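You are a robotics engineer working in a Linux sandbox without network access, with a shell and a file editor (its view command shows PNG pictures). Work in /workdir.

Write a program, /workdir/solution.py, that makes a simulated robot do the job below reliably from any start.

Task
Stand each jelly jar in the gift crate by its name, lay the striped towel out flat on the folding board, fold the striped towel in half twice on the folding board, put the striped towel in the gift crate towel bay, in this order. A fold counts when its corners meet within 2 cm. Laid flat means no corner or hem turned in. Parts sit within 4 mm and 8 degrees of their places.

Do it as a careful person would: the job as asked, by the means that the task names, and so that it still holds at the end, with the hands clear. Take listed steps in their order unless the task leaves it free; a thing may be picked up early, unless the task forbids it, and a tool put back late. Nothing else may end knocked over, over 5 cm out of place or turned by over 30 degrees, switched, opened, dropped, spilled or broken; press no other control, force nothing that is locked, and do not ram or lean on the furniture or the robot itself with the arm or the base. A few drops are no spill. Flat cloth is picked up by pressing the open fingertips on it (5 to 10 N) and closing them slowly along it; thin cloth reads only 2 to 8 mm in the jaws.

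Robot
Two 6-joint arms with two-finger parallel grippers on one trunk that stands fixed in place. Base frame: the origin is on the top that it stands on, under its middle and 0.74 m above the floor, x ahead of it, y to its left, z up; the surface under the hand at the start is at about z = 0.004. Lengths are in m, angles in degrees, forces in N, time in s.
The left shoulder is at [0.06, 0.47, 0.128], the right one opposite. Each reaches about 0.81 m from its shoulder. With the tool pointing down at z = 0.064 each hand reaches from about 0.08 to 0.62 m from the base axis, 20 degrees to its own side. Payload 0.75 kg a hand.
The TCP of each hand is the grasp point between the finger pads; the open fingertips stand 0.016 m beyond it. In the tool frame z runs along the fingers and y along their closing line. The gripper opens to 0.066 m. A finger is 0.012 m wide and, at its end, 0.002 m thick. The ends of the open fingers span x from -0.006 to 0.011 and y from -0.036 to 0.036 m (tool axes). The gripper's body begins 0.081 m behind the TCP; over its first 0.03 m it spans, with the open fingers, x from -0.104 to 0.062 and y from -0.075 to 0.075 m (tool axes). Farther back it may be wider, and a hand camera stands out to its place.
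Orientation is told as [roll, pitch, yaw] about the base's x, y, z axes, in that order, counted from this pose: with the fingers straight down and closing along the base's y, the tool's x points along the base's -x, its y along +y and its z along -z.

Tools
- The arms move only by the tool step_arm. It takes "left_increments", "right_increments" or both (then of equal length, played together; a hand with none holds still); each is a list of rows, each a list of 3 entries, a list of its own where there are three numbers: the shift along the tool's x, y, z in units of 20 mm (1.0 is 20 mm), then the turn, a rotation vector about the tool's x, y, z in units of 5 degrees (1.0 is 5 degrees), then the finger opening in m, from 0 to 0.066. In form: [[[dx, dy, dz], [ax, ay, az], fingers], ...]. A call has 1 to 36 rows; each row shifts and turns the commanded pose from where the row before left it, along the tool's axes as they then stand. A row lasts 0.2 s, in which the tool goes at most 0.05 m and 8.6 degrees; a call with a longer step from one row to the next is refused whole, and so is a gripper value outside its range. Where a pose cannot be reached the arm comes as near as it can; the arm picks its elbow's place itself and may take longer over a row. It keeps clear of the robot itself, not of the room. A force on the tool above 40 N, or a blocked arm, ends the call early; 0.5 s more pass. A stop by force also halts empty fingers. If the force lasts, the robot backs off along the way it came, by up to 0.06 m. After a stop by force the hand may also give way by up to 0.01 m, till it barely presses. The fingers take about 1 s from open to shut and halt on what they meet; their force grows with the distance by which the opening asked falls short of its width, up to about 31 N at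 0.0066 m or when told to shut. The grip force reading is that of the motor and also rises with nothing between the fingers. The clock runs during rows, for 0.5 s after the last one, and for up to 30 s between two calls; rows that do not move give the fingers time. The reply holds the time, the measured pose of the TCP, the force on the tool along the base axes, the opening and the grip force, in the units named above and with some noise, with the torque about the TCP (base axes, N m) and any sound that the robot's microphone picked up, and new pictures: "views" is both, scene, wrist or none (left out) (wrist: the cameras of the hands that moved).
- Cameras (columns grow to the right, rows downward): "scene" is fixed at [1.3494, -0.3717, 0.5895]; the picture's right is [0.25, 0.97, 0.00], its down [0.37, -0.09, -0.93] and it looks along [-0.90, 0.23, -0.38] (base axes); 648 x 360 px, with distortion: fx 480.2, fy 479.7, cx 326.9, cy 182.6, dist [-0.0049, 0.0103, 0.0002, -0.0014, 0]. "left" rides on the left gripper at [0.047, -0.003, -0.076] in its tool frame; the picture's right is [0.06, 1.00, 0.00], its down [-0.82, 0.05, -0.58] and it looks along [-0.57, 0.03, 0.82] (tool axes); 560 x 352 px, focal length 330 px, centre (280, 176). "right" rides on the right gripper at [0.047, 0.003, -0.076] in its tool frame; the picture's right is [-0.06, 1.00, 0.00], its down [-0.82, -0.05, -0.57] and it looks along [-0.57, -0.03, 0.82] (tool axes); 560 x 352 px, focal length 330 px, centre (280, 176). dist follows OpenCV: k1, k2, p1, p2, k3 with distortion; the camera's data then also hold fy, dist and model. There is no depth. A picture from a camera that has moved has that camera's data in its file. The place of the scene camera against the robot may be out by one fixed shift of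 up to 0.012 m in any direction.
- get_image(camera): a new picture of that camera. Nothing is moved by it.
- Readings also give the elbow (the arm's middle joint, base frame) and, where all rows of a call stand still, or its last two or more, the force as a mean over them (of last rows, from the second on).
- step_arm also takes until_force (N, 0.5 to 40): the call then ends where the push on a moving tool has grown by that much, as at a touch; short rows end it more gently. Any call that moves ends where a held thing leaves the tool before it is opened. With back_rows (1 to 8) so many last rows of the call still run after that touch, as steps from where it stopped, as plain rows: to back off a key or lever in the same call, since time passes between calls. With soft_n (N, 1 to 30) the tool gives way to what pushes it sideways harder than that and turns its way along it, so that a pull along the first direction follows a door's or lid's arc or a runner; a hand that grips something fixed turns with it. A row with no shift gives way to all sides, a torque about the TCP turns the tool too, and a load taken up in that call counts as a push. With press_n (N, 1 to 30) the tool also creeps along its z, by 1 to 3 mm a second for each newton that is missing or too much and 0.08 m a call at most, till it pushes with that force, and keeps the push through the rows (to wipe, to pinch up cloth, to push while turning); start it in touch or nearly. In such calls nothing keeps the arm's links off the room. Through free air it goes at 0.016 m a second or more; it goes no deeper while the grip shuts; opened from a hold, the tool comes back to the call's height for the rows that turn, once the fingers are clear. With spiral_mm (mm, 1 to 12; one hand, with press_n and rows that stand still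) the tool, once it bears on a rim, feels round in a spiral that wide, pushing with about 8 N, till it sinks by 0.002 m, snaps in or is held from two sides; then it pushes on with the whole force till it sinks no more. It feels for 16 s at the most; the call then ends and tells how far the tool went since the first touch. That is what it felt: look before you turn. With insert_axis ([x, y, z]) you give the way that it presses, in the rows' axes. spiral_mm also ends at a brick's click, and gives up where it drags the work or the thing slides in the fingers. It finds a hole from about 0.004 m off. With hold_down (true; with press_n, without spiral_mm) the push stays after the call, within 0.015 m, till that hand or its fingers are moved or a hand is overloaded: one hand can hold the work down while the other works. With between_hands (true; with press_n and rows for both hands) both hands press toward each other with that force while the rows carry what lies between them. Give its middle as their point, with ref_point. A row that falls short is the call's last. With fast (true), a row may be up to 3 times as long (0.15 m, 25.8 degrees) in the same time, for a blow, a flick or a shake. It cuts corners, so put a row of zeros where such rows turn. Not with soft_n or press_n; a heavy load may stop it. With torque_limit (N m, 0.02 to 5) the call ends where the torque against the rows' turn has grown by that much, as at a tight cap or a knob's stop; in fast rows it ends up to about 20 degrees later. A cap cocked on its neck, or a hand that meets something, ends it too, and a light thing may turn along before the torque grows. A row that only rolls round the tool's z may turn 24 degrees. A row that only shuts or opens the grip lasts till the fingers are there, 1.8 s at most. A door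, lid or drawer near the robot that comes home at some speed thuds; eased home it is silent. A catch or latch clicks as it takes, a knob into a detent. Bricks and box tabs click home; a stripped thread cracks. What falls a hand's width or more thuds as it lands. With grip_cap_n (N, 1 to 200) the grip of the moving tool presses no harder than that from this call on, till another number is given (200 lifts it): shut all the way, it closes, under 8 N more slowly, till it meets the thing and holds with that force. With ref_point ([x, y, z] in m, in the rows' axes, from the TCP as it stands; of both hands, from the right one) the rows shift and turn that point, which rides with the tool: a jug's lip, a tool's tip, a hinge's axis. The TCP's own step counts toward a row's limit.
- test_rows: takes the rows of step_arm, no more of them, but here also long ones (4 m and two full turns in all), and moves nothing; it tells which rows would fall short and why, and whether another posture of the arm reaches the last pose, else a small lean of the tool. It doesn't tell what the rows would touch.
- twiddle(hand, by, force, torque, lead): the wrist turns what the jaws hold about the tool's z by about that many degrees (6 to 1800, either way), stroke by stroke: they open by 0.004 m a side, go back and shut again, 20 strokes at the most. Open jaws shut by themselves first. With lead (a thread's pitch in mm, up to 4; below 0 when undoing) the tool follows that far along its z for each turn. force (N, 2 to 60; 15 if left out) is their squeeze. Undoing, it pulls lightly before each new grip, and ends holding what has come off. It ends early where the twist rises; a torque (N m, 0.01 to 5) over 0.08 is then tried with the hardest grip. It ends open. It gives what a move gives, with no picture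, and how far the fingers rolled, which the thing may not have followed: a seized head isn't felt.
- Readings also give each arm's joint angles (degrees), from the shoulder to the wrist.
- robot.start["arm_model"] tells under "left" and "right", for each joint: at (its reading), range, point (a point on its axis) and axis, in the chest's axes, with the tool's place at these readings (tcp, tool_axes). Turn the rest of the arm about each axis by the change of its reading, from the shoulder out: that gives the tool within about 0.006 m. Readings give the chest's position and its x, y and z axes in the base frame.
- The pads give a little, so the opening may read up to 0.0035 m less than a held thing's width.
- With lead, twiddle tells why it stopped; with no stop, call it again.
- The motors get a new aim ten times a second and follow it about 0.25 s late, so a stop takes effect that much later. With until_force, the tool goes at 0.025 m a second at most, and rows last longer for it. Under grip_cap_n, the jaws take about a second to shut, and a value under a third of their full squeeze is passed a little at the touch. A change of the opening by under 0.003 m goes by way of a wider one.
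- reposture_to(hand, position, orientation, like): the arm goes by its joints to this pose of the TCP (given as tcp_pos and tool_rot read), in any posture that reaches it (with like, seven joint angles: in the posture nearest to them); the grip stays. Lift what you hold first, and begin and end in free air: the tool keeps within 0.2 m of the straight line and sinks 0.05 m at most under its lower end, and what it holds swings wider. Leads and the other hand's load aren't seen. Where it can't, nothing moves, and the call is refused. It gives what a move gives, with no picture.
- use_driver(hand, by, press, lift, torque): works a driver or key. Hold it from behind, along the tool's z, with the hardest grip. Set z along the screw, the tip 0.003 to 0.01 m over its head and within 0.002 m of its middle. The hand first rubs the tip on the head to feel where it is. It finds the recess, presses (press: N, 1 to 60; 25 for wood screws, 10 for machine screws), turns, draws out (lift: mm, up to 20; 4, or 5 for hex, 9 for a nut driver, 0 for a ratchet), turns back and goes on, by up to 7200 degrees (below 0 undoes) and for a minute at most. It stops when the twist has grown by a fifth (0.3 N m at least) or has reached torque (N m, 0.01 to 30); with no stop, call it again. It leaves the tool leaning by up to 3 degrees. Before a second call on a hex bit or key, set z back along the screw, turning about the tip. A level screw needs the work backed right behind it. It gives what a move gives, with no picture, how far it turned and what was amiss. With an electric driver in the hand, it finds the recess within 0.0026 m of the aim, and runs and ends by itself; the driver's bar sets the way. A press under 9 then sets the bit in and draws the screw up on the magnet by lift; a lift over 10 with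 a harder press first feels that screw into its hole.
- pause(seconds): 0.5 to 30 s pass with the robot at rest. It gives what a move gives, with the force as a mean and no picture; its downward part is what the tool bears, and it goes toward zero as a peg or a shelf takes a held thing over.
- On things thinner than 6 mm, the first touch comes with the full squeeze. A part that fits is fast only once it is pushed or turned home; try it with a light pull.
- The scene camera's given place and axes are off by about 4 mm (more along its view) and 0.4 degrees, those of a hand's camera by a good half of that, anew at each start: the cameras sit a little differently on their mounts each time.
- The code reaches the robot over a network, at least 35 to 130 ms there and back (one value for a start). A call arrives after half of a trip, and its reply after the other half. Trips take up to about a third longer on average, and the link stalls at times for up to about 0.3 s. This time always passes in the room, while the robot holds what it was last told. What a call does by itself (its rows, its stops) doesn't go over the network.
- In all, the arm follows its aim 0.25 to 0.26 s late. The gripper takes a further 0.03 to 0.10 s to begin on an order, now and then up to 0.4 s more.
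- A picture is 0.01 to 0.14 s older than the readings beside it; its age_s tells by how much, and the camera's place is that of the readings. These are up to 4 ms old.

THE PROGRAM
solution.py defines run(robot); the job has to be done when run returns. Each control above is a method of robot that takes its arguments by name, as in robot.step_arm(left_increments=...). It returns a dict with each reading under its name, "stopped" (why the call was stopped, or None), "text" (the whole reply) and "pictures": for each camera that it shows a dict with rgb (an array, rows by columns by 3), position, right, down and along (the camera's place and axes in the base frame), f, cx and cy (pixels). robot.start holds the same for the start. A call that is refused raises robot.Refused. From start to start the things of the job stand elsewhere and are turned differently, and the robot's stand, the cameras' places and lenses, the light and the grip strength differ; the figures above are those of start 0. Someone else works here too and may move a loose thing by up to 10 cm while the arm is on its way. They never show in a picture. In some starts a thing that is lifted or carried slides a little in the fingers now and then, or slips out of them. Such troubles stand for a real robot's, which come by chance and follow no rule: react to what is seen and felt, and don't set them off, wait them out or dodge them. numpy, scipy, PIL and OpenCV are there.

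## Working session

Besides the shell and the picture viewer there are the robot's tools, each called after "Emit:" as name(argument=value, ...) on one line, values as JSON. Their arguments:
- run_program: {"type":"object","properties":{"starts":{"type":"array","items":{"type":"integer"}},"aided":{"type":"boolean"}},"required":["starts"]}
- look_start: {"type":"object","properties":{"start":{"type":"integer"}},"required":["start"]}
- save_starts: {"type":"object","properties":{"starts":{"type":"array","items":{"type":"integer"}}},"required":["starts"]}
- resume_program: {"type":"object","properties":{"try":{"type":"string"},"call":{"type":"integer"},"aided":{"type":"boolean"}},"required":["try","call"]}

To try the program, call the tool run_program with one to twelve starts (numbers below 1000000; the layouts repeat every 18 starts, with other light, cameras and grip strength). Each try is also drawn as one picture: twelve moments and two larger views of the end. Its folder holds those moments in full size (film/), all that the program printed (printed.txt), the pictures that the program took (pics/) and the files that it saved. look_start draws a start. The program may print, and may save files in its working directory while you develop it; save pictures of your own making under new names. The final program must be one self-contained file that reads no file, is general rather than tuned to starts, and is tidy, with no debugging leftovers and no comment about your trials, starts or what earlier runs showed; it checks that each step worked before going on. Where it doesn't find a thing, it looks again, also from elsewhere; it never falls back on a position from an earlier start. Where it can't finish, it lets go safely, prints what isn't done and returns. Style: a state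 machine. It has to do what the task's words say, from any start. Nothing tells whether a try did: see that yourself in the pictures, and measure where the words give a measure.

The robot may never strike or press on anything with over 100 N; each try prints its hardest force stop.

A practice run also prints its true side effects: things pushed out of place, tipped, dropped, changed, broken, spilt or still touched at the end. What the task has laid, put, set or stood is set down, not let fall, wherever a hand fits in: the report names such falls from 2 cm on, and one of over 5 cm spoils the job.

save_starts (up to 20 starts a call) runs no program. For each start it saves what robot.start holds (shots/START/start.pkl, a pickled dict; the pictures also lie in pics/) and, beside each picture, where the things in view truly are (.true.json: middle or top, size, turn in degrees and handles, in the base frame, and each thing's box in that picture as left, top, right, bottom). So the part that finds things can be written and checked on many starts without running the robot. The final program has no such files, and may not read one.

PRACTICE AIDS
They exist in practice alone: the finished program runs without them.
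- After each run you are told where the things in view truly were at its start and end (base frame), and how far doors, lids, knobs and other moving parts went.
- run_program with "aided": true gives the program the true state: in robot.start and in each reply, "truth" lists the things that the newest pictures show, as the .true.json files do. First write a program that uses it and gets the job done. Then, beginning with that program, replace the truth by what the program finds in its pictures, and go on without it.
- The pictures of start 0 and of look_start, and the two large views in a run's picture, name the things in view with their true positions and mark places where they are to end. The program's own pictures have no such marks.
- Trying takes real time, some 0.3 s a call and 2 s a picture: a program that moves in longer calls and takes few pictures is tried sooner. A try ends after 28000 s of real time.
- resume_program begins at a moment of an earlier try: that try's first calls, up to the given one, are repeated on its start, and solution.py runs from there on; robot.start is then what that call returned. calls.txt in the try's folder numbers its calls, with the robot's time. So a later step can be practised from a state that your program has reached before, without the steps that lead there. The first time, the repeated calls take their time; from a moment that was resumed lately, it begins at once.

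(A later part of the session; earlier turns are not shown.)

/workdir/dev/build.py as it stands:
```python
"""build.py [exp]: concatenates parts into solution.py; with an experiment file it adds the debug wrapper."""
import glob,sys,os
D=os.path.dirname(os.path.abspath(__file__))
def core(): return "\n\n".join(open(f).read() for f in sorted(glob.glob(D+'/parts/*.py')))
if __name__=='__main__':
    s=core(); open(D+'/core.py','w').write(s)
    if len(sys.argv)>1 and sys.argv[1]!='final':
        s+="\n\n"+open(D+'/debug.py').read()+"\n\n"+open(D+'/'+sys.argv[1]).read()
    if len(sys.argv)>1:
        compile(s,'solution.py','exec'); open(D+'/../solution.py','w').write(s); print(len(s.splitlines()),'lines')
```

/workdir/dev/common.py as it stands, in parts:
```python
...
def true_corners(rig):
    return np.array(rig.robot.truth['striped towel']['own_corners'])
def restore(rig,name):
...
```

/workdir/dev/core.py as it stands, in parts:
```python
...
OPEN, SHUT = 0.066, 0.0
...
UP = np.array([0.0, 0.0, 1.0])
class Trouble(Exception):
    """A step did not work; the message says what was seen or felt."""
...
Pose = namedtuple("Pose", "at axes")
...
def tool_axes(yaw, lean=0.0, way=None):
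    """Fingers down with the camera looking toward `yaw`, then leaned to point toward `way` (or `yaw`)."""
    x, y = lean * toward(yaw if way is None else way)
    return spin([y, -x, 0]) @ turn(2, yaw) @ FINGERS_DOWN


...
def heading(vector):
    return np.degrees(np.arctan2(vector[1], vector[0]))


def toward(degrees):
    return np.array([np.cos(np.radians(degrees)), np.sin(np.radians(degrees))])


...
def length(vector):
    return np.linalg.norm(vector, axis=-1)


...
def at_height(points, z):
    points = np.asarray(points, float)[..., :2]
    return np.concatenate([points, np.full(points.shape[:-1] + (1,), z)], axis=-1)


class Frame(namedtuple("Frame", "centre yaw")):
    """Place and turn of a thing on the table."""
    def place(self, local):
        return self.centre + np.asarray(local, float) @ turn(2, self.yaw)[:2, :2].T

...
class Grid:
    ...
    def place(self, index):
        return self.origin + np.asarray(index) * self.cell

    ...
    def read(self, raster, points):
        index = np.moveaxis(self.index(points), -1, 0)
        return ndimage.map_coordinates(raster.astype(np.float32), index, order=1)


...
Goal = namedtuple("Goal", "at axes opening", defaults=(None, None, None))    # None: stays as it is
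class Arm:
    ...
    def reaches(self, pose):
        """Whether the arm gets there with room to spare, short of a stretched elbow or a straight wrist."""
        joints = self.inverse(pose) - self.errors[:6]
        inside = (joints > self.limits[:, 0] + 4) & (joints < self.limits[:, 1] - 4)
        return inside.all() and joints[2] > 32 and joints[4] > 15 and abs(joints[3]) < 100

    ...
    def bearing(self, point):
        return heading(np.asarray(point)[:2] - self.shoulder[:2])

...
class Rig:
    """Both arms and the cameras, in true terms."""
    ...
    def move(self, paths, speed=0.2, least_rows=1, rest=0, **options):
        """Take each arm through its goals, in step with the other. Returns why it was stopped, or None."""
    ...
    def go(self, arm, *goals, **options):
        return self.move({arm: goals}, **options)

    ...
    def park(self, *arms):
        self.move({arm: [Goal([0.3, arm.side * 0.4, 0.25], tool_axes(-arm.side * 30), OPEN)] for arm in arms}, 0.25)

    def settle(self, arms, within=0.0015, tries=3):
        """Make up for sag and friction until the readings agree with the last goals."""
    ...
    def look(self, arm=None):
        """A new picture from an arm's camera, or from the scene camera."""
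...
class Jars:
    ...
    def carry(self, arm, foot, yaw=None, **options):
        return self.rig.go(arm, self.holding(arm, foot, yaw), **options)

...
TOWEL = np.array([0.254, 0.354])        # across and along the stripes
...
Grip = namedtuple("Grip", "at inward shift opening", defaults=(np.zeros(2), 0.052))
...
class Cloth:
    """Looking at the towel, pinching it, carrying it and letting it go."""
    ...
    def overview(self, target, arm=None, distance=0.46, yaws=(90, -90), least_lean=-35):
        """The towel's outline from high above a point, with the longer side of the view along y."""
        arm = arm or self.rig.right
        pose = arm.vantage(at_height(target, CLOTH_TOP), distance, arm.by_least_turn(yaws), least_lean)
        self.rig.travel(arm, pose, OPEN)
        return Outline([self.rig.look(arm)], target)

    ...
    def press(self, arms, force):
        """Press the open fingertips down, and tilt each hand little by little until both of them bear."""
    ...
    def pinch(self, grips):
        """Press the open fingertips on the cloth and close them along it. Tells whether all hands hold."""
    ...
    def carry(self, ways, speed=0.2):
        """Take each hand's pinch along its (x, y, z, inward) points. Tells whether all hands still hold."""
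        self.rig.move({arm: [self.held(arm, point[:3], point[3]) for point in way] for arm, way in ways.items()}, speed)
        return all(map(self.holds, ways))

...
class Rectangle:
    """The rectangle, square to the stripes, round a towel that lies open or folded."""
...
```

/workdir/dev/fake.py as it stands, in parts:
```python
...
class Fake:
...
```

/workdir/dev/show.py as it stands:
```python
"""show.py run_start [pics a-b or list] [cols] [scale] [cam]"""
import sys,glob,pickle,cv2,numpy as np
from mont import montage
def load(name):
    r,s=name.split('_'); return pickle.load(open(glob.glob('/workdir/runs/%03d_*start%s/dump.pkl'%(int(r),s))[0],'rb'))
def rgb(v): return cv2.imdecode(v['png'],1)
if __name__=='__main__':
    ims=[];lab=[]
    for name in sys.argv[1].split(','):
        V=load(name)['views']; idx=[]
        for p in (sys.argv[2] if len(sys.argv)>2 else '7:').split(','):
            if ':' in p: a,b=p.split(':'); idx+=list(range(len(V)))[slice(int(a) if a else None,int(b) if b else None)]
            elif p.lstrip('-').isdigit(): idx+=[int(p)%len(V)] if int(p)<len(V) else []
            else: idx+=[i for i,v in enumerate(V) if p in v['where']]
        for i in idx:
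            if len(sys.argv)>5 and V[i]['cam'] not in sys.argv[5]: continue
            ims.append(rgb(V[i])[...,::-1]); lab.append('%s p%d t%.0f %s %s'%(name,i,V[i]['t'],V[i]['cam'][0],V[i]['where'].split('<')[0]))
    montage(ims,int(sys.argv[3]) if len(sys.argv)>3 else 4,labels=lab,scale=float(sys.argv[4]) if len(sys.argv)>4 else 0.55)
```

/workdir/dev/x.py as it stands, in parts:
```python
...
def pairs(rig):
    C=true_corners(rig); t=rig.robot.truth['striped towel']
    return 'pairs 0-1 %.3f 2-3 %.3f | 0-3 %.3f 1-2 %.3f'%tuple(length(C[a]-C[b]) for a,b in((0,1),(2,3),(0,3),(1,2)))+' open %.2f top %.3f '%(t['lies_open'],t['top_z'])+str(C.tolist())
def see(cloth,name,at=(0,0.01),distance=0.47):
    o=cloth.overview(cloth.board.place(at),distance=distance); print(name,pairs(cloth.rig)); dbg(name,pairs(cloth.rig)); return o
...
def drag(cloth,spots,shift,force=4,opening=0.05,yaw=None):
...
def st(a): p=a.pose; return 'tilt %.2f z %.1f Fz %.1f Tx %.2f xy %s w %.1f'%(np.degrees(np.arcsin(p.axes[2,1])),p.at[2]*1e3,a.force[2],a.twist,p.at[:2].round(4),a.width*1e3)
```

View /workdir/tmp/m.png

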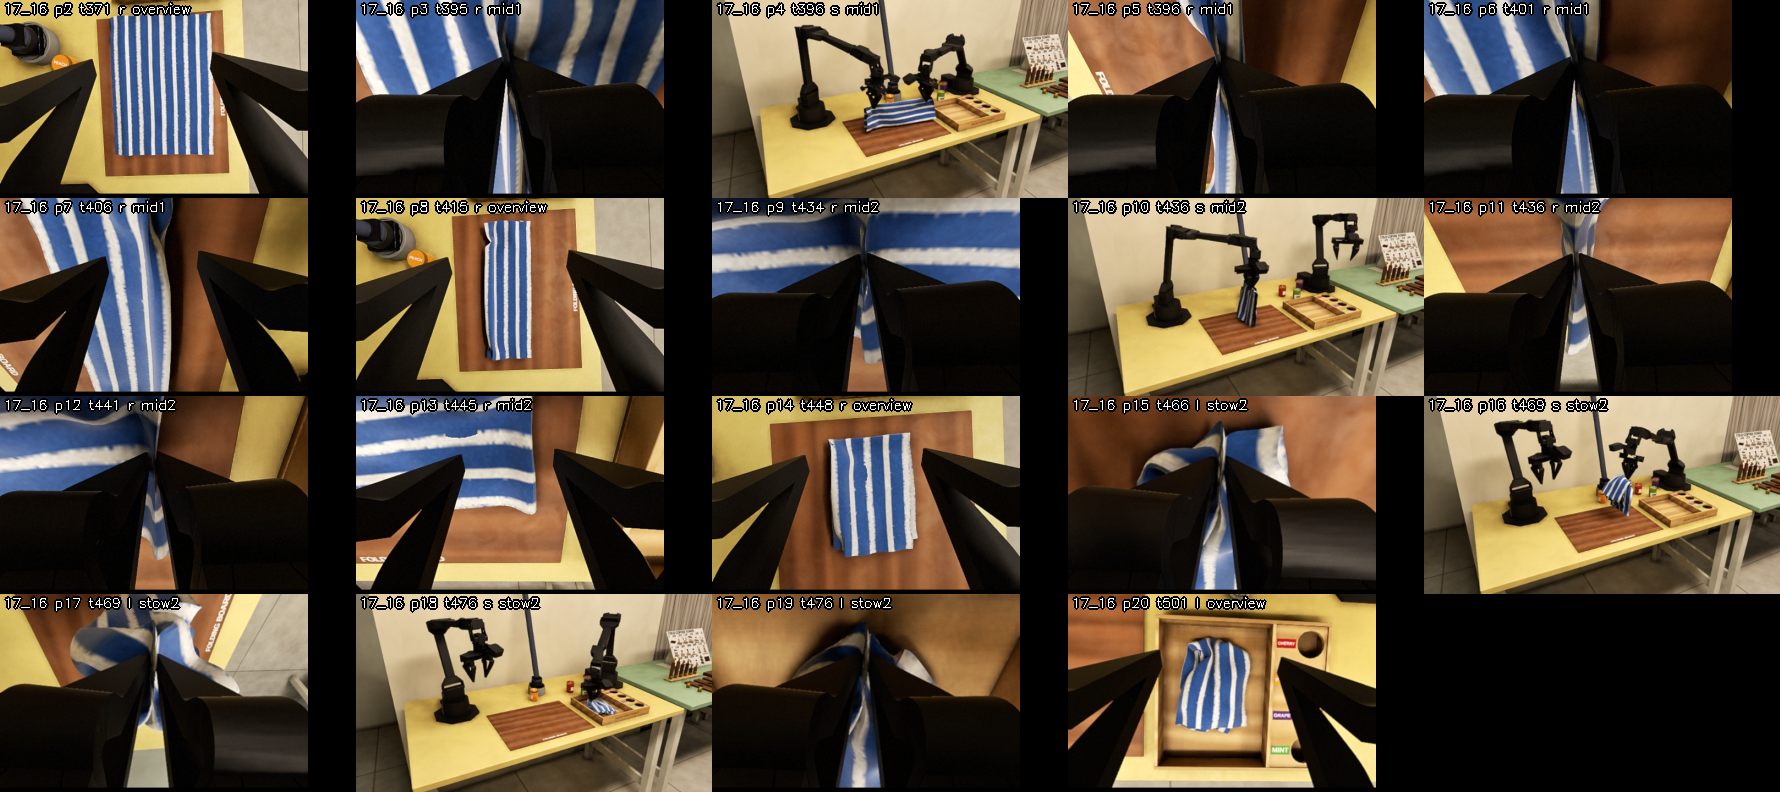

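```bash
cd /workdir/dev; python show.py 17_16 '3,5,6,7,8,9,12,13,14' 3 1.0; grep -n "mid1\|mid2" ../runs/017_start16/dbg.txt | grep -v PIC | cut -c1-210
```

```text
23:#18 t377 pinch<mid1<run  L26 [0.2975, 0.0053, 0.0367] [3.3, 0.4, -95.7] F[1.4, -0.9, 3.9] w0.0607 R26 [0.3008, -0.2515, 0.0383] [0.5, 0.7, 90.0] F[1.5, 0.8, 3.0] w0.0607 
24:#19 t378 settle<pinch<mid1  L1 [0.2993, 0.0056, 0.0349] [3.2, 0.6, -96.3] F[-6.7, 11.3, 0.3] w0.0607 R1 [0.3024, -0.2523, 0.0358] [0.2, 1.2, 90.9] F[-3.5, -4.7, -0.1] w0.0607 
25:#20 t379 settle<pinch<mid1  L1 [0.3083, 0.0055, 0.0394] [4.0, 0.5, -95.9] F[-5.8, 11.2, 1.4] w0.0607 R1 [0.306, -0.2487, 0.0394] [-0.2, 0.8, 91.2] F[-3.4, -3.9, -2.6] w0.0607 
26:#21 t380 pinch<mid1<run  L2 [0.3101, 0.002, 0.0302] [4.3, -0.1, -95.9] F[0.0, -1.6, 3.3] w0.0607 R2 [0.3098, -0.2452, 0.0315] [-1.0, 0.1, 91.2] F[1.2, 1.0, 3.6] w0.0607 
27:#22 t382 press<pinch<mid1 {'press_n': 7} L5 [0.3109, 0.0007, 0.0222] [4.3, -0.6, -96.1] F[0.2, -4.6, 12.3] w0.0599 R5 [0.3104, -0.2448, 0.0213] [-1.1, -0.1, 91.3] F[1.3, -0.2, 16.0] w0.0607 
28:#23 t383 press<pinch<mid1 {'press_n': 7} L3 [0.3109, 0.0009, 0.022] [4.0, -0.7, -96.2] F[-5.0, 7.6, 6.2] w0.0596 R3 [0.3092, -0.2452, 0.0211] [-0.4, -0.2, 91.1] F[-4.3, -2.9, 5.0] w0.0603 
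29:#24 t384 press<pinch<mid1 {'press_n': 7} L3 [0.3112, 0.0008, 0.0219] [3.5, -0.8, -95.9] F[-5.5, 9.0, 8.6] w0.0596 R3 [0.3094, -0.2451, 0.0209] [-0.4, -0.2, 91.1] F[-6.5, -3.2, 13.2] w0.0596 
31:#25 t393 pinch<mid1<run {'press_n': 7} L10 [0.3162, 0.0013, 0.022] [3.6, -1.1, -95.6] F[-0.6, 0.3, 9.7] w0.0026 R10 [0.3105, -0.244, 0.0211] [-0.3, -0.4, 91.0] F[-0.3, -0.6, 11.1] w0.007 
32:#26 t395 pinch<mid1<run  L2 [0.3144, 0.0067, 0.0322] [2.7, 1.6, -95.6] F[-3.7, 9.7, -1.3] w0.0026 R2 [0.3057, -0.2477, 0.0349] [1.1, 2.6, 91.2] F[0.4, 0.2, -6.2] w0.0019 
34:#28 t396 carry<mid1<run  L6 [0.3167, 0.0047, 0.1224] [2.5, 2.9, -94.7] F[0.0, 3.1, -3.9] w0.0026 R6 [0.3063, -0.2458, 0.1336] [0.9, 2.0, 90.8] F[-0.3, 1.2, -5.6] w0.0019 
37:#31 t400 carry<mid1<run  L16 [0.2538, -0.0184, 0.0227] [3.7, 1.3, -94.4] F[6.9, -10.6, 5.6] w0.0026 R16 [0.2516, -0.2745, 0.0267] [0.0, 1.9, 92.0] F[5.0, 4.0, 0.2] w0.0022 
38:#32 t401 settle<mid1<run  L1 [0.2423, -0.0195, 0.0229] [3.1, 1.5, -95.2] F[5.5, -13.2, 0.5] w0.0026 R1 [0.2499, -0.2749, 0.0281] [0.0, 1.6, 91.7] F[5.9, 6.9, -4.0] w0.0019 
40:#34 t405 release<mid1<run  L7 [0.2359, -0.0191, 0.0232] [2.9, 1.8, -95.4] F[-0.6, 1.4, -0.1] w0.0496 R7 [0.2493, -0.277, 0.0284] [-0.1, 1.9, 92.0] F[4.2, 2.5, -2.1] w0.05 
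41:#35 t406 release<mid1<run  L3 [0.2359, -0.0169, 0.0723] [2.8, 2.2, -94.9] F[0.4, -0.6, -6.0] w0.0496 R3 [0.2454, -0.2797, 0.084] [0.6, 1.6, 91.9] F[-0.6, 1.2, -5.2] w0.05 
43:#37 t409 park<mid1<run  L11 [0.3033, 0.4011, 0.26] [3.2, 0.7, -33.9] F[0.7, -1.9, -4.6] w0.0659 
47:#40 t419 pinch<mid2<run  R15 [0.2872, -0.1427, 0.0427] [-0.2, -0.4, -0.6] F[0.9, -0.1, 3.1] w0.0622 
48:#41 t419 settle<pinch<mid2  R1 [0.2865, -0.1445, 0.0373] [-1.2, -0.2, -0.1] F[-4.2, -7.2, 0.4] w0.0622 
49:#42 t420 settle<pinch<mid2  R1 [0.2872, -0.1421, 0.0388] [-0.8, -0.3, 0.4] F[-5.3, -6.2, -0.2] w0.0622 
50:#43 t421 pinch<mid2<run  R2 [0.2905, -0.1373, 0.0307] [0.1, -0.9, 0.4] F[1.4, 0.0, 4.4] w0.0622 
51:#44 t423 press<pinch<mid2 {'press_n': 7} R5 [0.291, -0.1366, 0.0215] [0.3, -1.0, 0.4] F[-0.9, -0.5, 15.6] w0.0625 
52:#45 t424 press<pinch<mid2 {'press_n': 7} R3 [0.2907, -0.1371, 0.0215] [0.1, -0.9, 0.6] F[-2.9, -3.5, 8.5] w0.0622 
54:#46 t432 pinch<mid2<run {'press_n': 7} R10 [0.2918, -0.1362, 0.021] [-0.2, -1.0, 0.8] F[-3.1, -3.8, 10.3] w0.0078 
55:#47 t434 pinch<mid2<run  R2 [0.2859, -0.1401, 0.0298] [-2.2, 1.8, 0.1] F[-0.3, 0.9, -5.7] w0.0033 
57:#49 t436 carry<mid2<run  R8 [0.2903, -0.1369, 0.1843] [-2.4, 1.3, -0.1] F[0.7, 0.2, -4.9] w0.0033 
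60:#52 t441 carry<mid2<run  R20 [0.313, 0.0102, 0.029] [-1.4, 0.8, 1.5] F[-7.0, -14.2, 4.1] w0.0037 
62:#54 t444 release<mid2<run  R7 [0.3135, 0.0109, 0.0288] [-1.2, 0.7, 1.5] F[-0.4, 0.3, -0.5] w0.05 
63:#55 t445 release<mid2<run  R3 [0.3114, 0.0088, 0.0674] [-3.1, 1.1, 1.3] F[1.4, 0.7, -4.8] w0.05 
```

View /workdir/tmp/m.png

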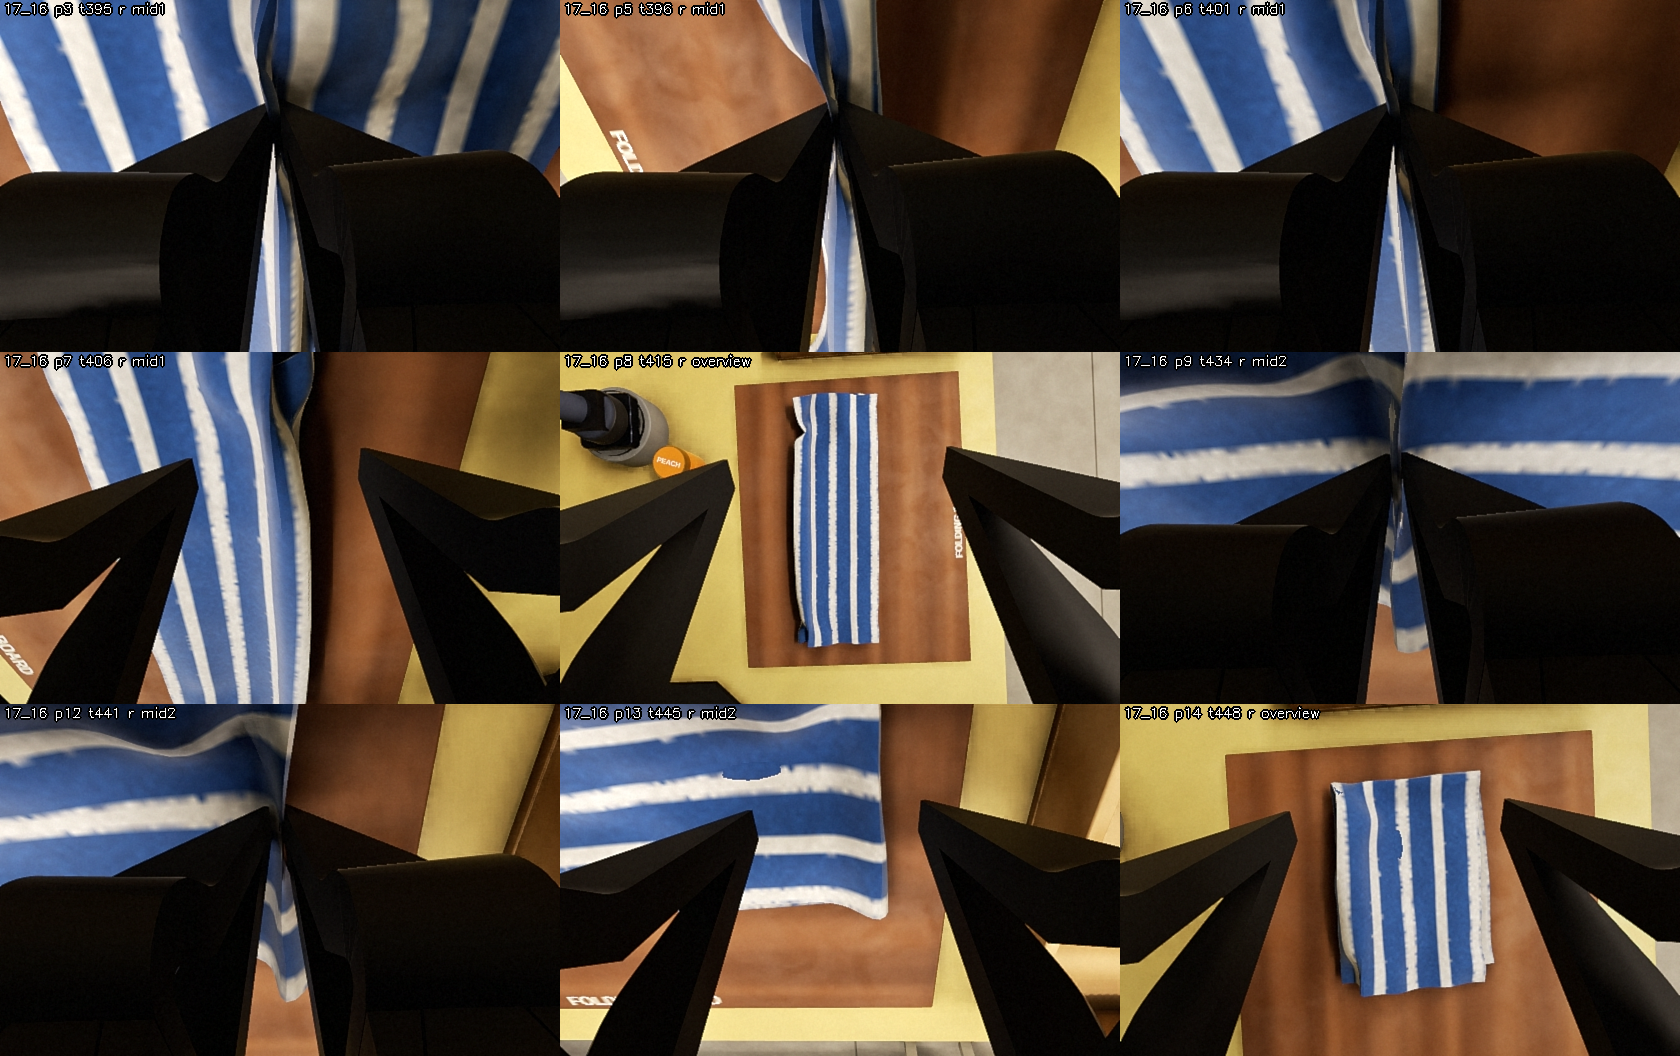

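```bash
cd /workdir/dev; cat >> x.py <<'EOF'
def spread4(rig):
    C=true_corners(rig); return 'spread %.3f'%max(length(a-b) for a in C for b in C)
def lay_fold(cloth,ends,way,hang,lean=40,yaws=None):
    """ends: arm -> xy where the fingertips end; way: unit direction of the lay"""
    rig=cloth.rig; arms=list(ends); h=heading(way)
    def P(a,run,z,l):
        at=at_height(ends[a]+run*way,z); yaw=yaws[a]
        for extra in range(0,40,2):
            lv=-l*way+extra*toward(a.bearing(at)); p=Pose(at,tool_axes(yaw,length(lv),heading(lv)))
            if a.reaches(p): return p
        raise Trouble('reach')
    path=[(-hang-0.06,hang+0.035,0),(-hang-0.04,hang+0.008,0.1*lean),(-0.75*hang-0.02,0.75*hang,0.4*lean),(-0.05,0.035,lean),(-0.025,0.012,lean),(0,0.011,lean)]
    rig.move({a:[P(a,*path[0])] for a in arms},0.1); rig.look(); print('up',pairs(rig))
    rig.move({a:[P(a,*p) for p in path[1:]] for a in arms},0.1); rig.look(rig.right); print('down',pairs(rig))
    def up(a): y=a.goal.axes[:,1]; return y*np.sign(y[2])
    rig.move({a:[Goal(a.goal.at+0.011*up(a),None,0.024)] for a in arms},least_rows=3,rest=2); rig.look(rig.right)
    rig.move({a:[Goal(a.goal.at+at_height(0.035*way,0.006)),Goal(a.goal.at+at_height(0.04*way,0.07))] for a in arms},0.08); rig.look(rig.right); cloth.shifts={}
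def mid1(cloth,box,span=0.13):
    rig=cloth.rig; L,R=rig.arms
    if not cloth.pinch({a:Grip(box.frame.place([0,a.side*span]),-a.side*box.along,np.zeros(2),0.06) for a in(L,R)}): print('miss',L.width,R.width); return False
    print('widths',L.width,R.width); c=cloth.board.centre
    cloth.carry({a:[(*a.goal.at[:2],0.14,box.frame.yaw-90*a.side)] for a in(L,R)},0.1)
    lay_fold(cloth,{a:c+[-0.04,0.005+a.side*span] for a in(L,R)},toward(180),0.1,40,{L:-90,R:90}); rig.park(L); return True
def mid2(cloth,box,off=0.0):
    rig=cloth.rig; L,R=rig.arms; c=cloth.board.centre
    if not cloth.pinch({R:Grip(box.frame.place([off,0]),box.across,np.zeros(2),0.062)}): print('miss',R.width); return False
    print('width',R.width)
    cloth.carry({R:[(*R.goal.at[:2],0.2,box.frame.yaw)]},0.1)
    lay_fold(cloth,{R:np.array([c[0]-0.06,min(c[1]+0.12,-0.03)])},toward(180),0.155,40,{R:90}); return True
def stow3(cloth,o,bay):
    rig=cloth.rig; L,R=rig.arms; rig.park(R); lo,hi=np.percentile(o.points,[1,99],axis=0); print(lo,hi)
    if not cloth.pinch({L:Grip(np.array([lo[0]+0.004+0.028,(lo[1]+hi[1])/2]),toward(-90),np.zeros(2),0.058)}): print('miss',L.width); return False
    print('width',L.width); rig.look(L); x,y=L.goal.at[:2]
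    cloth.carry({L:[(x+0.04,y,0.1,-90),(x+0.06,y,0.21,-90)]},0.1); rig.look(); rig.look(L); print('up',pairs(rig))
    cloth.carry({L:[(bay[0]+x,bay[1],z,-90) for x,z in((0.09,0.21),(0.09,0.165),(0.075,0.135),(0.03,0.1),(-0.05,0.04),(-0.075,0.016))]},0.1); rig.look(); rig.look(L); print('down',pairs(rig))
    rig.go(L,Goal(opening=0.04),least_rows=4,rest=2); rig.look(L); rig.go(L,Goal(L.goal.at+0.07*UP),speed=0.1); rig.look(L)
    cloth.overview(bay,L,0.35,(-90,)); print('stow',pairs(rig),spread4(rig))
    drag(cloth,{L:bay+[0.01,0]},0.04*toward(0))
    cloth.overview(bay,L,0.35,(-90,)); print('dragged',pairs(rig),spread4(rig)); return True
EOF
cat > e7.py <<'EOF'
exec(open('/workdir/dev/x.py').read())
@harness
def run(robot):
    rig=Rig(robot); board=restore(rig,'12_16'); cloth=Cloth(rig,board); L,R=rig.arms
    P=lambda x,y:np.array([0.336+x,-0.123+y])
    drag(cloth,{L:P(0.09,0.13),R:P(0.09,-0.13)},0.04*toward(0))
    drag(cloth,{L:P(-0.07,0.13),R:P(-0.07,-0.13)},-0.06*toward(0)); rig.park(L)
    box=Rectangle(see(cloth,'back')); print(box.size,box.gaps)
    if not mid1(cloth,box): return
    box=Rectangle(see(cloth,'fold1',(0.0,0.0))); print(box.size,box.gaps)
    if not mid2(cloth,box): return
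    o=see(cloth,'fold2',(0.0,0.1),0.3); print(spread4(rig))
    stow3(cloth,o,board.centre+[0.035,0.337])
EOF
python build.py e7.py; cat > t6.py <<'EOF'
import core,sys,types; from core import *; from fake import Fake
core.dbg=dbg=lambda *a:None
src=open('x.py').read().split('\n',1)[1]; exec(src); core.st=st; pairs=spread4=lambda r:''
for c in[(0.31,-0.145),(0.31,-0.195),(0.26,-0.195),(0.31,-0.045)]:
    f=Fake(core); rig=Rig(f); L,R=rig.arms; board=Frame(np.array(c),0.); cloth=Cloth(rig,board); f.verbose='v' in sys.argv
    for a in rig.arms: a.fingers=np.zeros((352,560),bool)
    rig.park(L,R); box=types.SimpleNamespace(along=toward(90),across=toward(0),frame=board,size=TOWEL)
    print(c,mid1(cloth,box),mid2(cloth,box),stow3(cloth,types.SimpleNamespace(points=np.array([[c[0]-0.085,min(c[1]+0.12,-0.03)]])),board.centre+[0.035,0.337]))
EOF
python t6.py | grep -v "^up\|^down\|^width\|^stow\|^dragged"
```

```text
1328 lines
[ 0.225 -0.03 ] [ 0.225 -0.03 ]
(0.31, -0.145) True True True
!! right row 8 [ 0.32  -0.32   0.035] [ 51. -10. 152. -72.  32.  22.]
[ 0.225 -0.075] [ 0.225 -0.075]
(0.31, -0.195) True True True
[ 0.175 -0.075] [ 0.175 -0.075]
(0.26, -0.195) True True True
[ 0.225 -0.03 ] [ 0.225 -0.03 ]
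(0.31, -0.045) True True True
```

Emit:
resume_program(try="012_start16", call=186, aided=true)

```text
start 16: the program ran to its end; ended at 493 s after 86 calls; force stops 0; side effects: none; picture: runs/018_start16/film.png
truly, at the start (base frame, m): cherry jelly jar middle [0.069, 0.186, 0.032], turned 132.0 degrees; peach jelly jar middle [0.082, -0.059, 0.032], turned -18.0 degrees; grape jelly jar middle [0.032, 0.338, 0.032], turned -109.0 degrees; mint jelly jar middle [0.151, 0.23, 0.032], turned 87.0 degrees; striped towel middle [0.327, -0.432, 0.019], its own corners [[0.222, -0.465, 0.012], [0.274, -0.431, 0.001], [0.376, -0.351, 0.001], [0.318, -0.467, 0.03]], 22% lying open; folding board top [0.31, -0.145, 0.004], turned 90.0 degrees; gift crate towel bay top [0.345, 0.192, 0.006], turned 90.0 degrees; gift crate middle [0.345, 0.24, 0.021], turned 90.0 degrees
truly, at the end (base frame, m): cherry jelly jar middle [0.069, 0.186, 0.032], turned 132.0 degrees; peach jelly jar middle [0.078, -0.06, 0.032], turned -14.0 degrees; grape jelly jar middle [0.032, 0.338, 0.032], turned -109.0 degrees; mint jelly jar middle [0.151, 0.23, 0.032], turned 87.0 degrees; striped towel middle [0.362, 0.199, 0.016], its own corners [[0.463, 0.1, 0.007], [0.404, 0.267, 0.009], [0.422, 0.276, 0.008], [0.399, 0.192, 0.012]], 28% lying open; folding board top [0.31, -0.145, 0.004], turned 90.0 degrees; gift crate towel bay top [0.345, 0.192, 0.006], turned 90.0 degrees; gift crate middle [0.345, 0.24, 0.021], turned 90.0 degrees
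back pairs 0-1 0.252 2-3 0.253 | 0-3 0.350 1-2 0.354 open 1.00 top 0.012 [[0.178, -0.293, 0.005], [0.43, -0.302, 0.005], [0.44, 0.052, 0.007], [0.187, 0.057, 0.01]]
[0.2515 0.3532] [0.003  0.0015 0.0018 0.0018]
widths 0.0022 0.0026
up pairs 0-1 0.019 2-3 0.026 | 0-3 0.350 1-2 0.351 open 0.11 top 0.144 [[0.418, -0.332, 0.042], [0.435, -0.325, 0.036], [0.446, 0.026, 0.022], [0.425, 0.016, 0.01]]
down pairs 0-1 0.014 2-3 0.019 | 0-3 0.353 1-2 0.356 open 0.47 top 0.025 [[0.352, -0.331, 0.005], [0.362, -0.321, 0.005], [0.379, 0.034, 0.014], [0.391, 0.02, 0.008]]
fold1 pairs 0-1 0.013 2-3 0.018 | 0-3 0.351 1-2 0.353 open 0.50 top 0.028 [[0.355, -0.332, 0.005], [0.364, -0.322, 0.005], [0.381, 0.031, 0.013], [0.392, 0.017, 0.008]]
[0.1269 0.3605] [0.0128 0.0176 0.0112 0.008 ]
width 0.0019
up pairs 0-1 0.185 2-3 0.116 | 0-3 0.114 1-2 0.021 open 0.16 top 0.195 [[0.424, -0.162, 0.005], [0.475, 0.015, 0.019], [0.454, 0.019, 0.019], [0.371, -0.061, 0.005]]
down pairs 0-1 0.175 2-3 0.105 | 0-3 0.134 1-2 0.021 open 0.28 top 0.064 [[0.421, -0.156, 0.01], [0.41, 0.019, 0.005], [0.407, -0.002, 0.005], [0.323, -0.065, 0.006]]
fold2 pairs 0-1 0.179 2-3 0.106 | 0-3 0.134 1-2 0.024 open 0.28 top 0.069 [[0.421, -0.156, 0.01], [0.411, 0.023, 0.005], [0.408, -0.001, 0.005], [0.323, -0.065, 0.006]]
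spread 0.179
[ 0.2362 -0.1561] [0.4102 0.0259]
width 0.0041
up pairs 0-1 0.108 2-3 0.065 | 0-3 0.061 1-2 0.013 open 0.14 top 0.208 [[0.337, -0.153, 0.047], [0.345, -0.045, 0.048], [0.333, -0.042, 0.044], [0.305, -0.101, 0.04]]
down pairs 0-1 0.159 2-3 0.076 | 0-3 0.106 1-2 0.018 open 0.23 top 0.050 [[0.417, 0.106, 0.007], [0.372, 0.258, 0.008], [0.39, 0.261, 0.007], [0.357, 0.193, 0.013]]
stow pairs 0-1 0.174 2-3 0.084 | 0-3 0.109 1-2 0.018 open 0.26 top 0.046 [[0.423, 0.099, 0.007], [0.374, 0.266, 0.008], [0.391, 0.272, 0.007], [0.366, 0.192, 0.012]] spread 0.176
dragged pairs 0-1 0.177 2-3 0.087 | 0-3 0.112 1-2 0.020 open 0.28 top 0.046 [[0.463, 0.1, 0.007], [0.404, 0.267, 0.009], [0.422, 0.276, 0.008], [0.399, 0.192, 0.012]] spread 0.181
```

```bash
cd /workdir/dev; grep PRESSED ../runs/018_start16/dbg.txt; python show.py 18_16 '3:' 5 0.6
```

```text
PRESSED tilt -0.02 z 5.9 Fz 6.3 Tx 0.08 xy [0.3094 0.0084] w 59.9 tilt -0.42 z 4.2 Fz 4.4 Tx 0.04 xy [ 0.3045 -0.2443] w 59.9
PRESSED tilt 0.05 z 4.2 Fz 6.0 Tx -0.02 xy [ 0.3186 -0.1419] w 61.4
PRESSED tilt 0.33 z 12.7 Fz 10.2 Tx -0.04 xy [ 0.2676 -0.068 ] w 57.7
```

View /workdir/tmp/m.png

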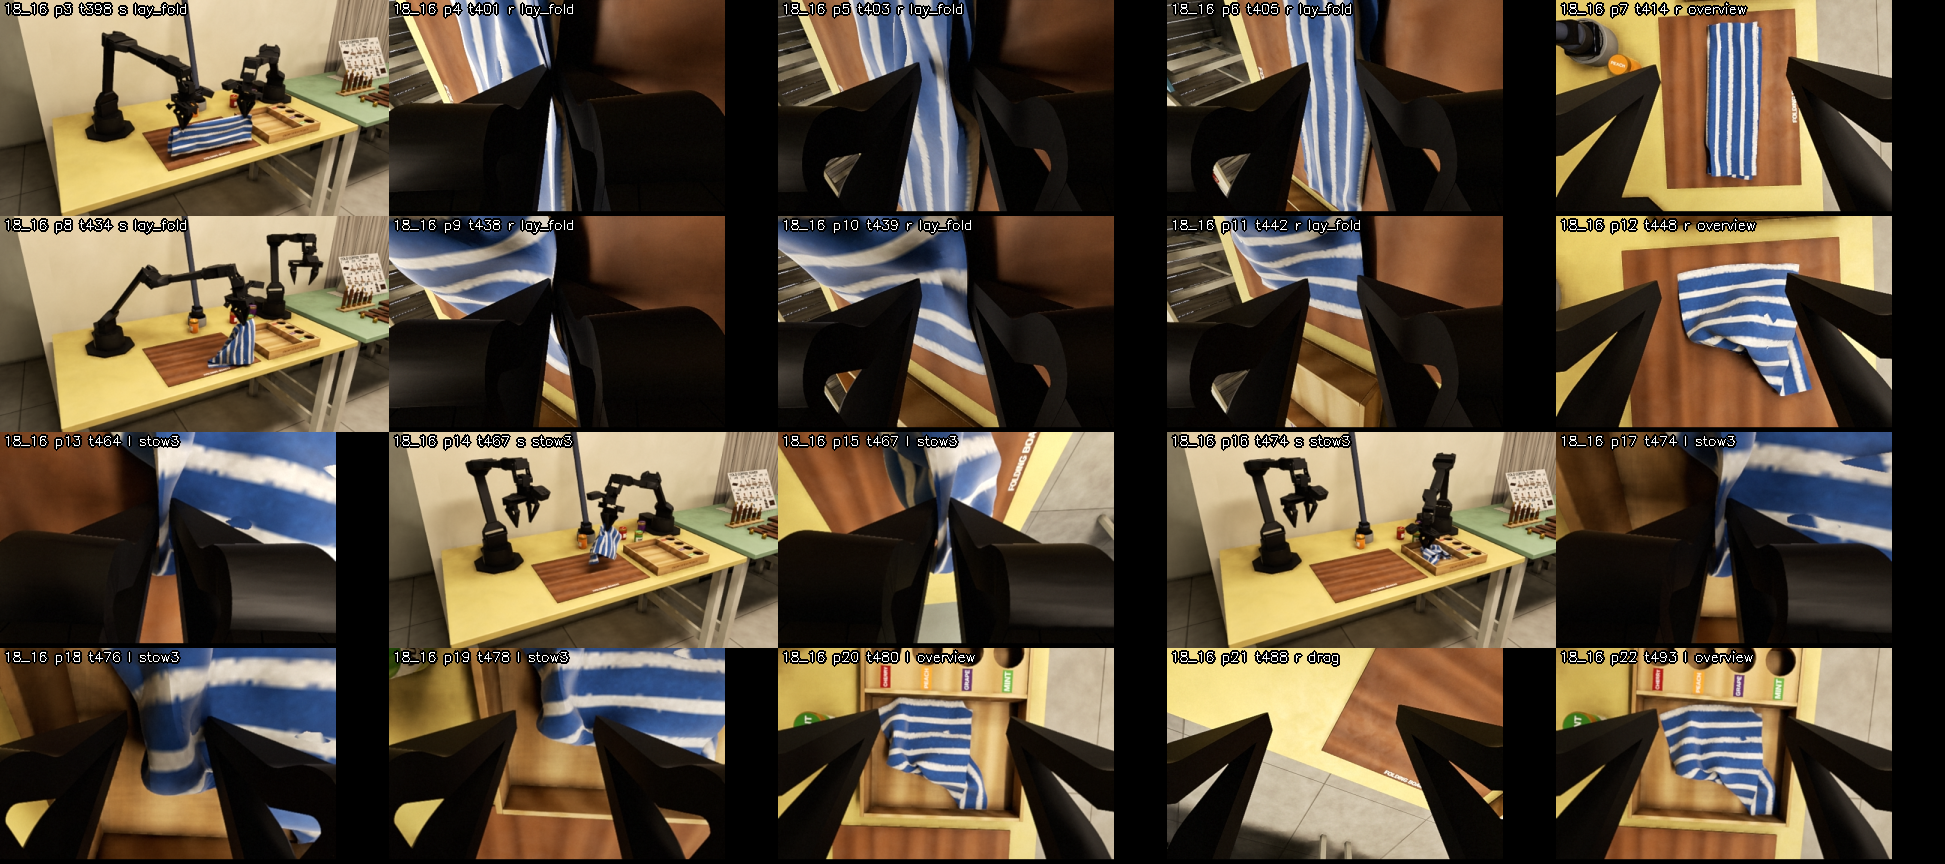

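```bash
cd /workdir/dev; grep -n "mid1\|lay_fold\|mid2\|see" ../runs/018_start16/dbg.txt | cut -c1-215 | sed -n '3,34p'; sed -n '225,234p' ../runs/018_start16/calls.txt; head -3 ../runs/018_start16/calls.txt; wc -l ../runs/018_start16/calls.txt
```

```text
23:#18 t378 pinch<mid1<run  L26 [0.2956, 0.0041, 0.0364] [3.1, 0.7, -95.9] F[1.5, -1.0, 4.1] w0.0599 R26 [0.2998, -0.2519, 0.0376] [0.6, 0.9, 90.3] F[1.5, 0.9, 3.3] w0.0599 
24:#19 t379 settle<pinch<mid1  L1 [0.2991, 0.0041, 0.035] [3.5, 0.5, -96.4] F[-4.1, 6.1, 1.0] w0.0599 R1 [0.3003, -0.2516, 0.0369] [0.5, 0.9, 90.5] F[-4.1, -3.9, 0.1] w0.0599 
25:#20 t380 settle<pinch<mid1  L1 [0.3059, 0.0054, 0.0382] [3.7, 0.3, -95.9] F[-5.3, 10.5, 0.9] w0.0599 R1 [0.3024, -0.251, 0.0377] [0.0, 0.8, 90.9] F[-3.0, -2.2, -2.9] w0.0599 
26:#21 t381 pinch<mid1<run  L2 [0.3078, 0.0017, 0.0306] [4.1, -0.4, -96.0] F[0.0, -1.6, 3.3] w0.0599 R2 [0.3072, -0.2467, 0.0312] [-1.0, -0.1, 91.0] F[0.4, 2.0, 3.7] w0.0599 
27:#22 t382 press<pinch<mid1 {'press_n': 7} L5 [0.3083, 0.0004, 0.0222] [4.3, -0.7, -96.1] F[-1.4, -1.5, 11.9] w0.0603 R5 [0.3081, -0.2464, 0.0214] [-1.2, -0.2, 91.1] F[1.3, 1.2, 15.8] w0.0603 
28:#23 t384 press<pinch<mid1 {'press_n': 7} L3 [0.3084, 0.0007, 0.0219] [3.8, -0.8, -96.2] F[-6.0, 8.5, 6.3] w0.0599 R3 [0.3074, -0.2468, 0.0212] [-0.7, -0.4, 91.0] F[-3.4, -1.3, 4.4] w0.0599 
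30:#24 t393 pinch<mid1<run {'press_n': 7} L10 [0.3109, -0.0, 0.0219] [3.9, -0.9, -96.2] F[-1.5, 1.7, 9.5] w0.007 R10 [0.3082, -0.2464, 0.021] [-0.6, -0.4, 90.9] F[-1.7, -0.1, 10.5] w0.0026 
31:#25 t394 pinch<mid1<run  L2 [0.3107, 0.0046, 0.0325] [3.0, 1.5, -95.9] F[-4.4, 8.6, -1.3] w0.0022 R2 [0.3037, -0.2501, 0.0344] [1.1, 2.9, 91.2] F[1.2, 0.4, -6.1] w0.0026 
32:#26 t396 carry<mid1<run  L6 [0.3118, 0.0032, 0.132] [2.4, 2.4, -94.7] F[-0.4, 1.2, -3.7] w0.0022 R6 [0.305, -0.2482, 0.1435] [1.0, 2.1, 90.5] F[0.8, 1.7, -5.3] w0.0026 
33:#27 t398 lay_fold<mid1<run  L7 [0.4212, -0.0135, 0.1379] [11.6, -8.7, -94.3] F[-5.0, 4.3, -0.4] w0.0022 R7 [0.426, -0.2716, 0.1434] [0.7, 1.2, 91.6] F[-9.7, -4.5, -1.8] w0.0026 
34:#28 t398 PIC3 scene lay_fold<mid1<run [[0.418, -0.332, 0.042], [0.435, -0.325, 0.036], [0.446, 0.026, 0.022], [0.425, 0.016, 0.01]] 0.11 0.144
35:#29 t401 lay_fold<mid1<run  L13 [0.2615, -0.0207, 0.0247] [43.1, 1.4, -96.0] F[5.2, -9.6, 3.6] w0.0026 R13 [0.2622, -0.267, 0.0207] [-40.4, 1.9, 91.9] F[4.2, 8.0, -3.6] w0.0026 
36:#30 t401 PIC4 right lay_fold<mid1<run [[0.352, -0.331, 0.005], [0.362, -0.321, 0.005], [0.379, 0.034, 0.014], [0.391, 0.02, 0.008]] 0.47 0.025
37:#31 t403 lay_fold<mid1<run  L5 [0.2675, -0.0197, 0.0313] [43.2, 1.0, -95.7] F[1.9, 3.2, 4.2] w0.0229 R5 [0.2668, -0.2694, 0.0263] [-40.3, 2.3, 92.2] F[-2.4, 1.3, -4.3] w0.0241 
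38:#32 t403 PIC5 right lay_fold<mid1<run [[0.355, -0.332, 0.005], [0.365, -0.322, 0.005], [0.381, 0.031, 0.013], [0.392, 0.017, 0.008]] 0.49 0.026
39:#33 t405 lay_fold<mid1<run  L8 [0.2235, -0.0145, 0.0829] [42.1, 2.7, -95.0] F[0.0, 0.1, -5.6] w0.0241 R8 [0.2295, -0.2741, 0.093] [-40.2, 2.6, 91.1] F[1.6, -0.9, -6.2] w0.0241 
40:#34 t405 PIC6 right lay_fold<mid1<run [[0.355, -0.332, 0.005], [0.364, -0.322, 0.005], [0.381, 0.031, 0.013], [0.392, 0.017, 0.008]] 0.5 0.028
41:#35 t408 park<mid1<run  L11 [0.3065, 0.4033, 0.2573] [3.9, 0.0, -33.2] F[-6.2, 0.8, -5.2] w0.0655 
42:#36 t414 travel<overview<see  R27 [0.3106, -0.1413, 0.3767] [1.3, 33.2, -87.7] F[-7.7, -6.2, -9.8] w0.0655 
43:#37 t414 PIC7 right overview<see<run [[0.355, -0.332, 0.005], [0.364, -0.322, 0.005], [0.381, 0.031, 0.013], [0.392, 0.017, 0.008]] 0.5 0.028
45:#38 t418 pinch<mid2<run  R15 [0.3222, -0.1488, 0.0374] [-0.8, 0.0, -1.0] F[0.0, 0.9, 4.4] w0.0625 
46:#39 t418 settle<pinch<mid2  R1 [0.3215, -0.1479, 0.0363] [-0.8, -0.2, -0.6] F[2.2, 3.7, 0.2] w0.0625 
47:#40 t419 settle<pinch<mid2  R1 [0.3194, -0.1491, 0.0365] [-1.5, 0.1, -0.4] F[1.1, 0.6, -2.5] w0.0625 
48:#41 t420 pinch<mid2<run  R2 [0.3216, -0.1457, 0.0314] [-0.4, -0.8, -0.3] F[1.1, 0.7, 4.0] w0.0625 
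49:#42 t422 press<pinch<mid2 {'press_n': 7} R5 [0.3224, -0.1439, 0.0213] [0.0, -1.1, -0.2] F[-0.5, -0.1, 13.9] w0.0618 
50:#43 t423 press<pinch<mid2 {'press_n': 7} R3 [0.3223, -0.1442, 0.0212] [-0.4, -0.9, -0.1] F[-3.2, -4.9, 6.0] w0.0614 
52:#44 t427 pinch<mid2<run {'press_n': 7} R10 [0.3224, -0.1428, 0.0213] [-0.2, -1.1, 0.0] F[1.3, 2.6, 9.8] w0.0019 
53:#45 t428 pinch<mid2<run  R2 [0.316, -0.1482, 0.0289] [-2.7, 1.8, -0.5] F[-0.2, 1.1, -5.3] w0.0019 
54:#46 t431 carry<mid2<run  R9 [0.3225, -0.1438, 0.1985] [-2.8, 1.2, -1.0] F[0.8, 0.0, -4.6] w0.0019 
55:#47 t434 lay_fold<mid2<run  R13 [0.4594, -0.0382, 0.1918] [-11.6, -10.9, 92.0] F[-14.6, -15.0, -6.0] w0.0019 
56:#48 t434 PIC8 scene lay_fold<mid2<run [[0.424, -0.162, 0.005], [0.475, 0.015, 0.019], [0.454, 0.019, 0.019], [0.371, -0.061, 0.005]] 0.16 0.195
57:#49 t438 lay_fold<mid2<run  R17 [0.2427, -0.0313, 0.0193] [-40.3, 2.0, 91.3] F[2.3, 1.8, 3.0] w0.0019 
225 418.2 s step_arm
226 419.0 s step_arm
227 419.9 s step_arm
228 422.0 s step_arm
229 423.1 s step_arm
230 427.3 s step_arm
231 428.3 s step_arm
232 430.6 s step_arm
233 433.8 s step_arm
234 433.8 s get_image
1 0.0 s get_image
2 2.3 s step_arm
3 5.1 s step_arm
272 ../runs/018_start16/calls.txt
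```

```bash
cd /workdir/dev; cat > e7.py <<'EOF'
exec(open('/workdir/dev/x.py').read())
def trial(cloth,at,force,rows=8,opening=0.062):
    rig=cloth.rig; R=rig.right; at=at_height(at,0.004); ax=tool_axes(0)
    rig.go(R,Goal(at+0.06*UP,ax,opening),Goal(at+0.02*UP)); rig.settle([R],0.002,1); rig.go(R,Goal(at+0.006*UP),speed=0.05)
    cloth.press([R],force); rig.look(R); C0=true_corners(rig); s=st(R)
    rig.go(R,Goal(opening=SHUT),least_rows=rows,rest=2,press_n=force); w1=R.width; z=R.goal.at.copy()
    rig.go(R,Goal(z+0.025*UP),speed=0.08); rig.look(R); C1=true_corners(rig); w2=R.width
    rig.go(R,Goal(z+0.002*UP),speed=0.05); rig.go(R,Goal(),least_rows=4,press_n=force)
    rig.go(R,Goal(opening=opening),least_rows=8,rest=1,press_n=force); rig.go(R,Goal(R.goal.at+0.07*UP),speed=0.12); rig.look(R); C2=true_corners(rig)
    print(at[:2],force,rows,s,'| w %.1f %.1f'%(w1*1e3,w2*1e3),'dy',((C1-C0)[:,1]*1e3).round(),'back',((C2-C0)[:,1]*1e3).round())
@harness
def run(robot):
    rig=Rig(robot); board=restore(rig,'12_16'); cloth=Cloth(rig,board); L,R=rig.arms
    for dx,y,f,rows in((0,0,13,8),(-0.032,-0.09,7,8),(0,0.09,4,8),(-0.047,0,7,8),(0,-0.09,20,8),(0,0.09,7,20)):
        trial(cloth,np.array([0.319+dx,-0.15+y]),f,rows)
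    see(cloth,'end')
EOF
python build.py e7.py
```

```text
1331 lines
```

Emit:
resume_program(try="018_start16", call=223, aided=true)

```text
start 16: the program ran to its end; ended at 543 s after 89 calls; force stops 0; side effects: none; picture: runs/019_start16/film.png
truly, at the start (base frame, m): cherry jelly jar middle [0.069, 0.186, 0.032], turned 132.0 degrees; peach jelly jar middle [0.082, -0.059, 0.032], turned -18.0 degrees; grape jelly jar middle [0.032, 0.338, 0.032], turned -109.0 degrees; mint jelly jar middle [0.151, 0.23, 0.032], turned 87.0 degrees; striped towel middle [0.327, -0.432, 0.019], its own corners [[0.222, -0.465, 0.012], [0.274, -0.431, 0.001], [0.376, -0.351, 0.001], [0.318, -0.467, 0.03]], 22% lying open; folding board top [0.31, -0.145, 0.004], turned 90.0 degrees; gift crate towel bay top [0.345, 0.192, 0.006], turned 90.0 degrees; gift crate middle [0.345, 0.24, 0.021], turned 90.0 degrees
truly, at the end (base frame, m): cherry jelly jar middle [0.069, 0.186, 0.032], turned 132.0 degrees; peach jelly jar middle [0.082, -0.059, 0.032], turned -18.0 degrees; grape jelly jar middle [0.032, 0.338, 0.032], turned -109.0 degrees; mint jelly jar middle [0.151, 0.23, 0.032], turned 87.0 degrees; striped towel middle [0.307, -0.15, 0.009], its own corners [[0.349, -0.319, 0.005], [0.352, -0.308, 0.006], [0.367, 0.007, 0.016], [0.374, 0.0, 0.01]], 46% lying open; folding board top [0.31, -0.145, 0.004], turned 90.0 degrees; gift crate towel bay top [0.345, 0.192, 0.006], turned 90.0 degrees; gift crate middle [0.345, 0.24, 0.021], turned 90.0 degrees
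[ 0.319 -0.15 ] 13 8 tilt -0.21 z 4.1 Fz 15.1 Tx -0.13 xy [ 0.3217 -0.1445] w 62.2 | w 8.5 3.0 dy [ 15.  22. -32. -25.] back [ 2. 10. -1.  5.]
[ 0.287 -0.24 ] 7 8 tilt -0.26 z 4.8 Fz 7.8 Tx 0.05 xy [ 0.2867 -0.2404] w 61.4 | w 9.6 9.2 dy [ 11.  10. -14. -14.] back [  0.   2. -14. -14.]
[ 0.319 -0.06 ] 4 8 tilt 0.04 z 3.8 Fz 6.1 Tx -0.07 xy [ 0.3187 -0.0584] w 61.4 | w 8.1 3.7 dy [  7.   6. -24. -27.] back [ 12.  11. -17. -12.]
[ 0.272 -0.15 ] 7 8 tilt -0.09 z 3.9 Fz 8.4 Tx -0.05 xy [ 0.2724 -0.1487] w 61.4 | w 3.0 3.0 dy [ 9.  8. -2. -1.] back [-12. -14.  18.  18.]
[ 0.319 -0.24 ] 20 8 tilt -0.50 z 4.5 Fz 22.6 Tx -0.53 xy [ 0.3218 -0.2382] w 61.4 | w 3.7 3.0 dy [24. 11. -8. -7.] back [ 5. -1. -8. -7.]
[ 0.319 -0.06 ] 7 20 tilt -0.15 z 3.7 Fz 6.5 Tx -0.10 xy [ 0.3194 -0.06  ] w 61.8 | w 18.1 8.1 dy [  0.  -1. -24. -26.] back [  0.  -1.  -7. -10.]
end pairs 0-1 0.011 2-3 0.012 | 0-3 0.320 1-2 0.316 open 0.46 top 0.031 [[0.349, -0.319, 0.005], [0.352, -0.308, 0.006], [0.367, 0.007, 0.016], [0.374, 0.0, 0.01]]
```

```bash
cd /workdir/dev; grep "real time" ../runs/019_start16/dbg.txt; python show.py 19_16 '0:' 6 0.5
```

```text
real time 1231
```

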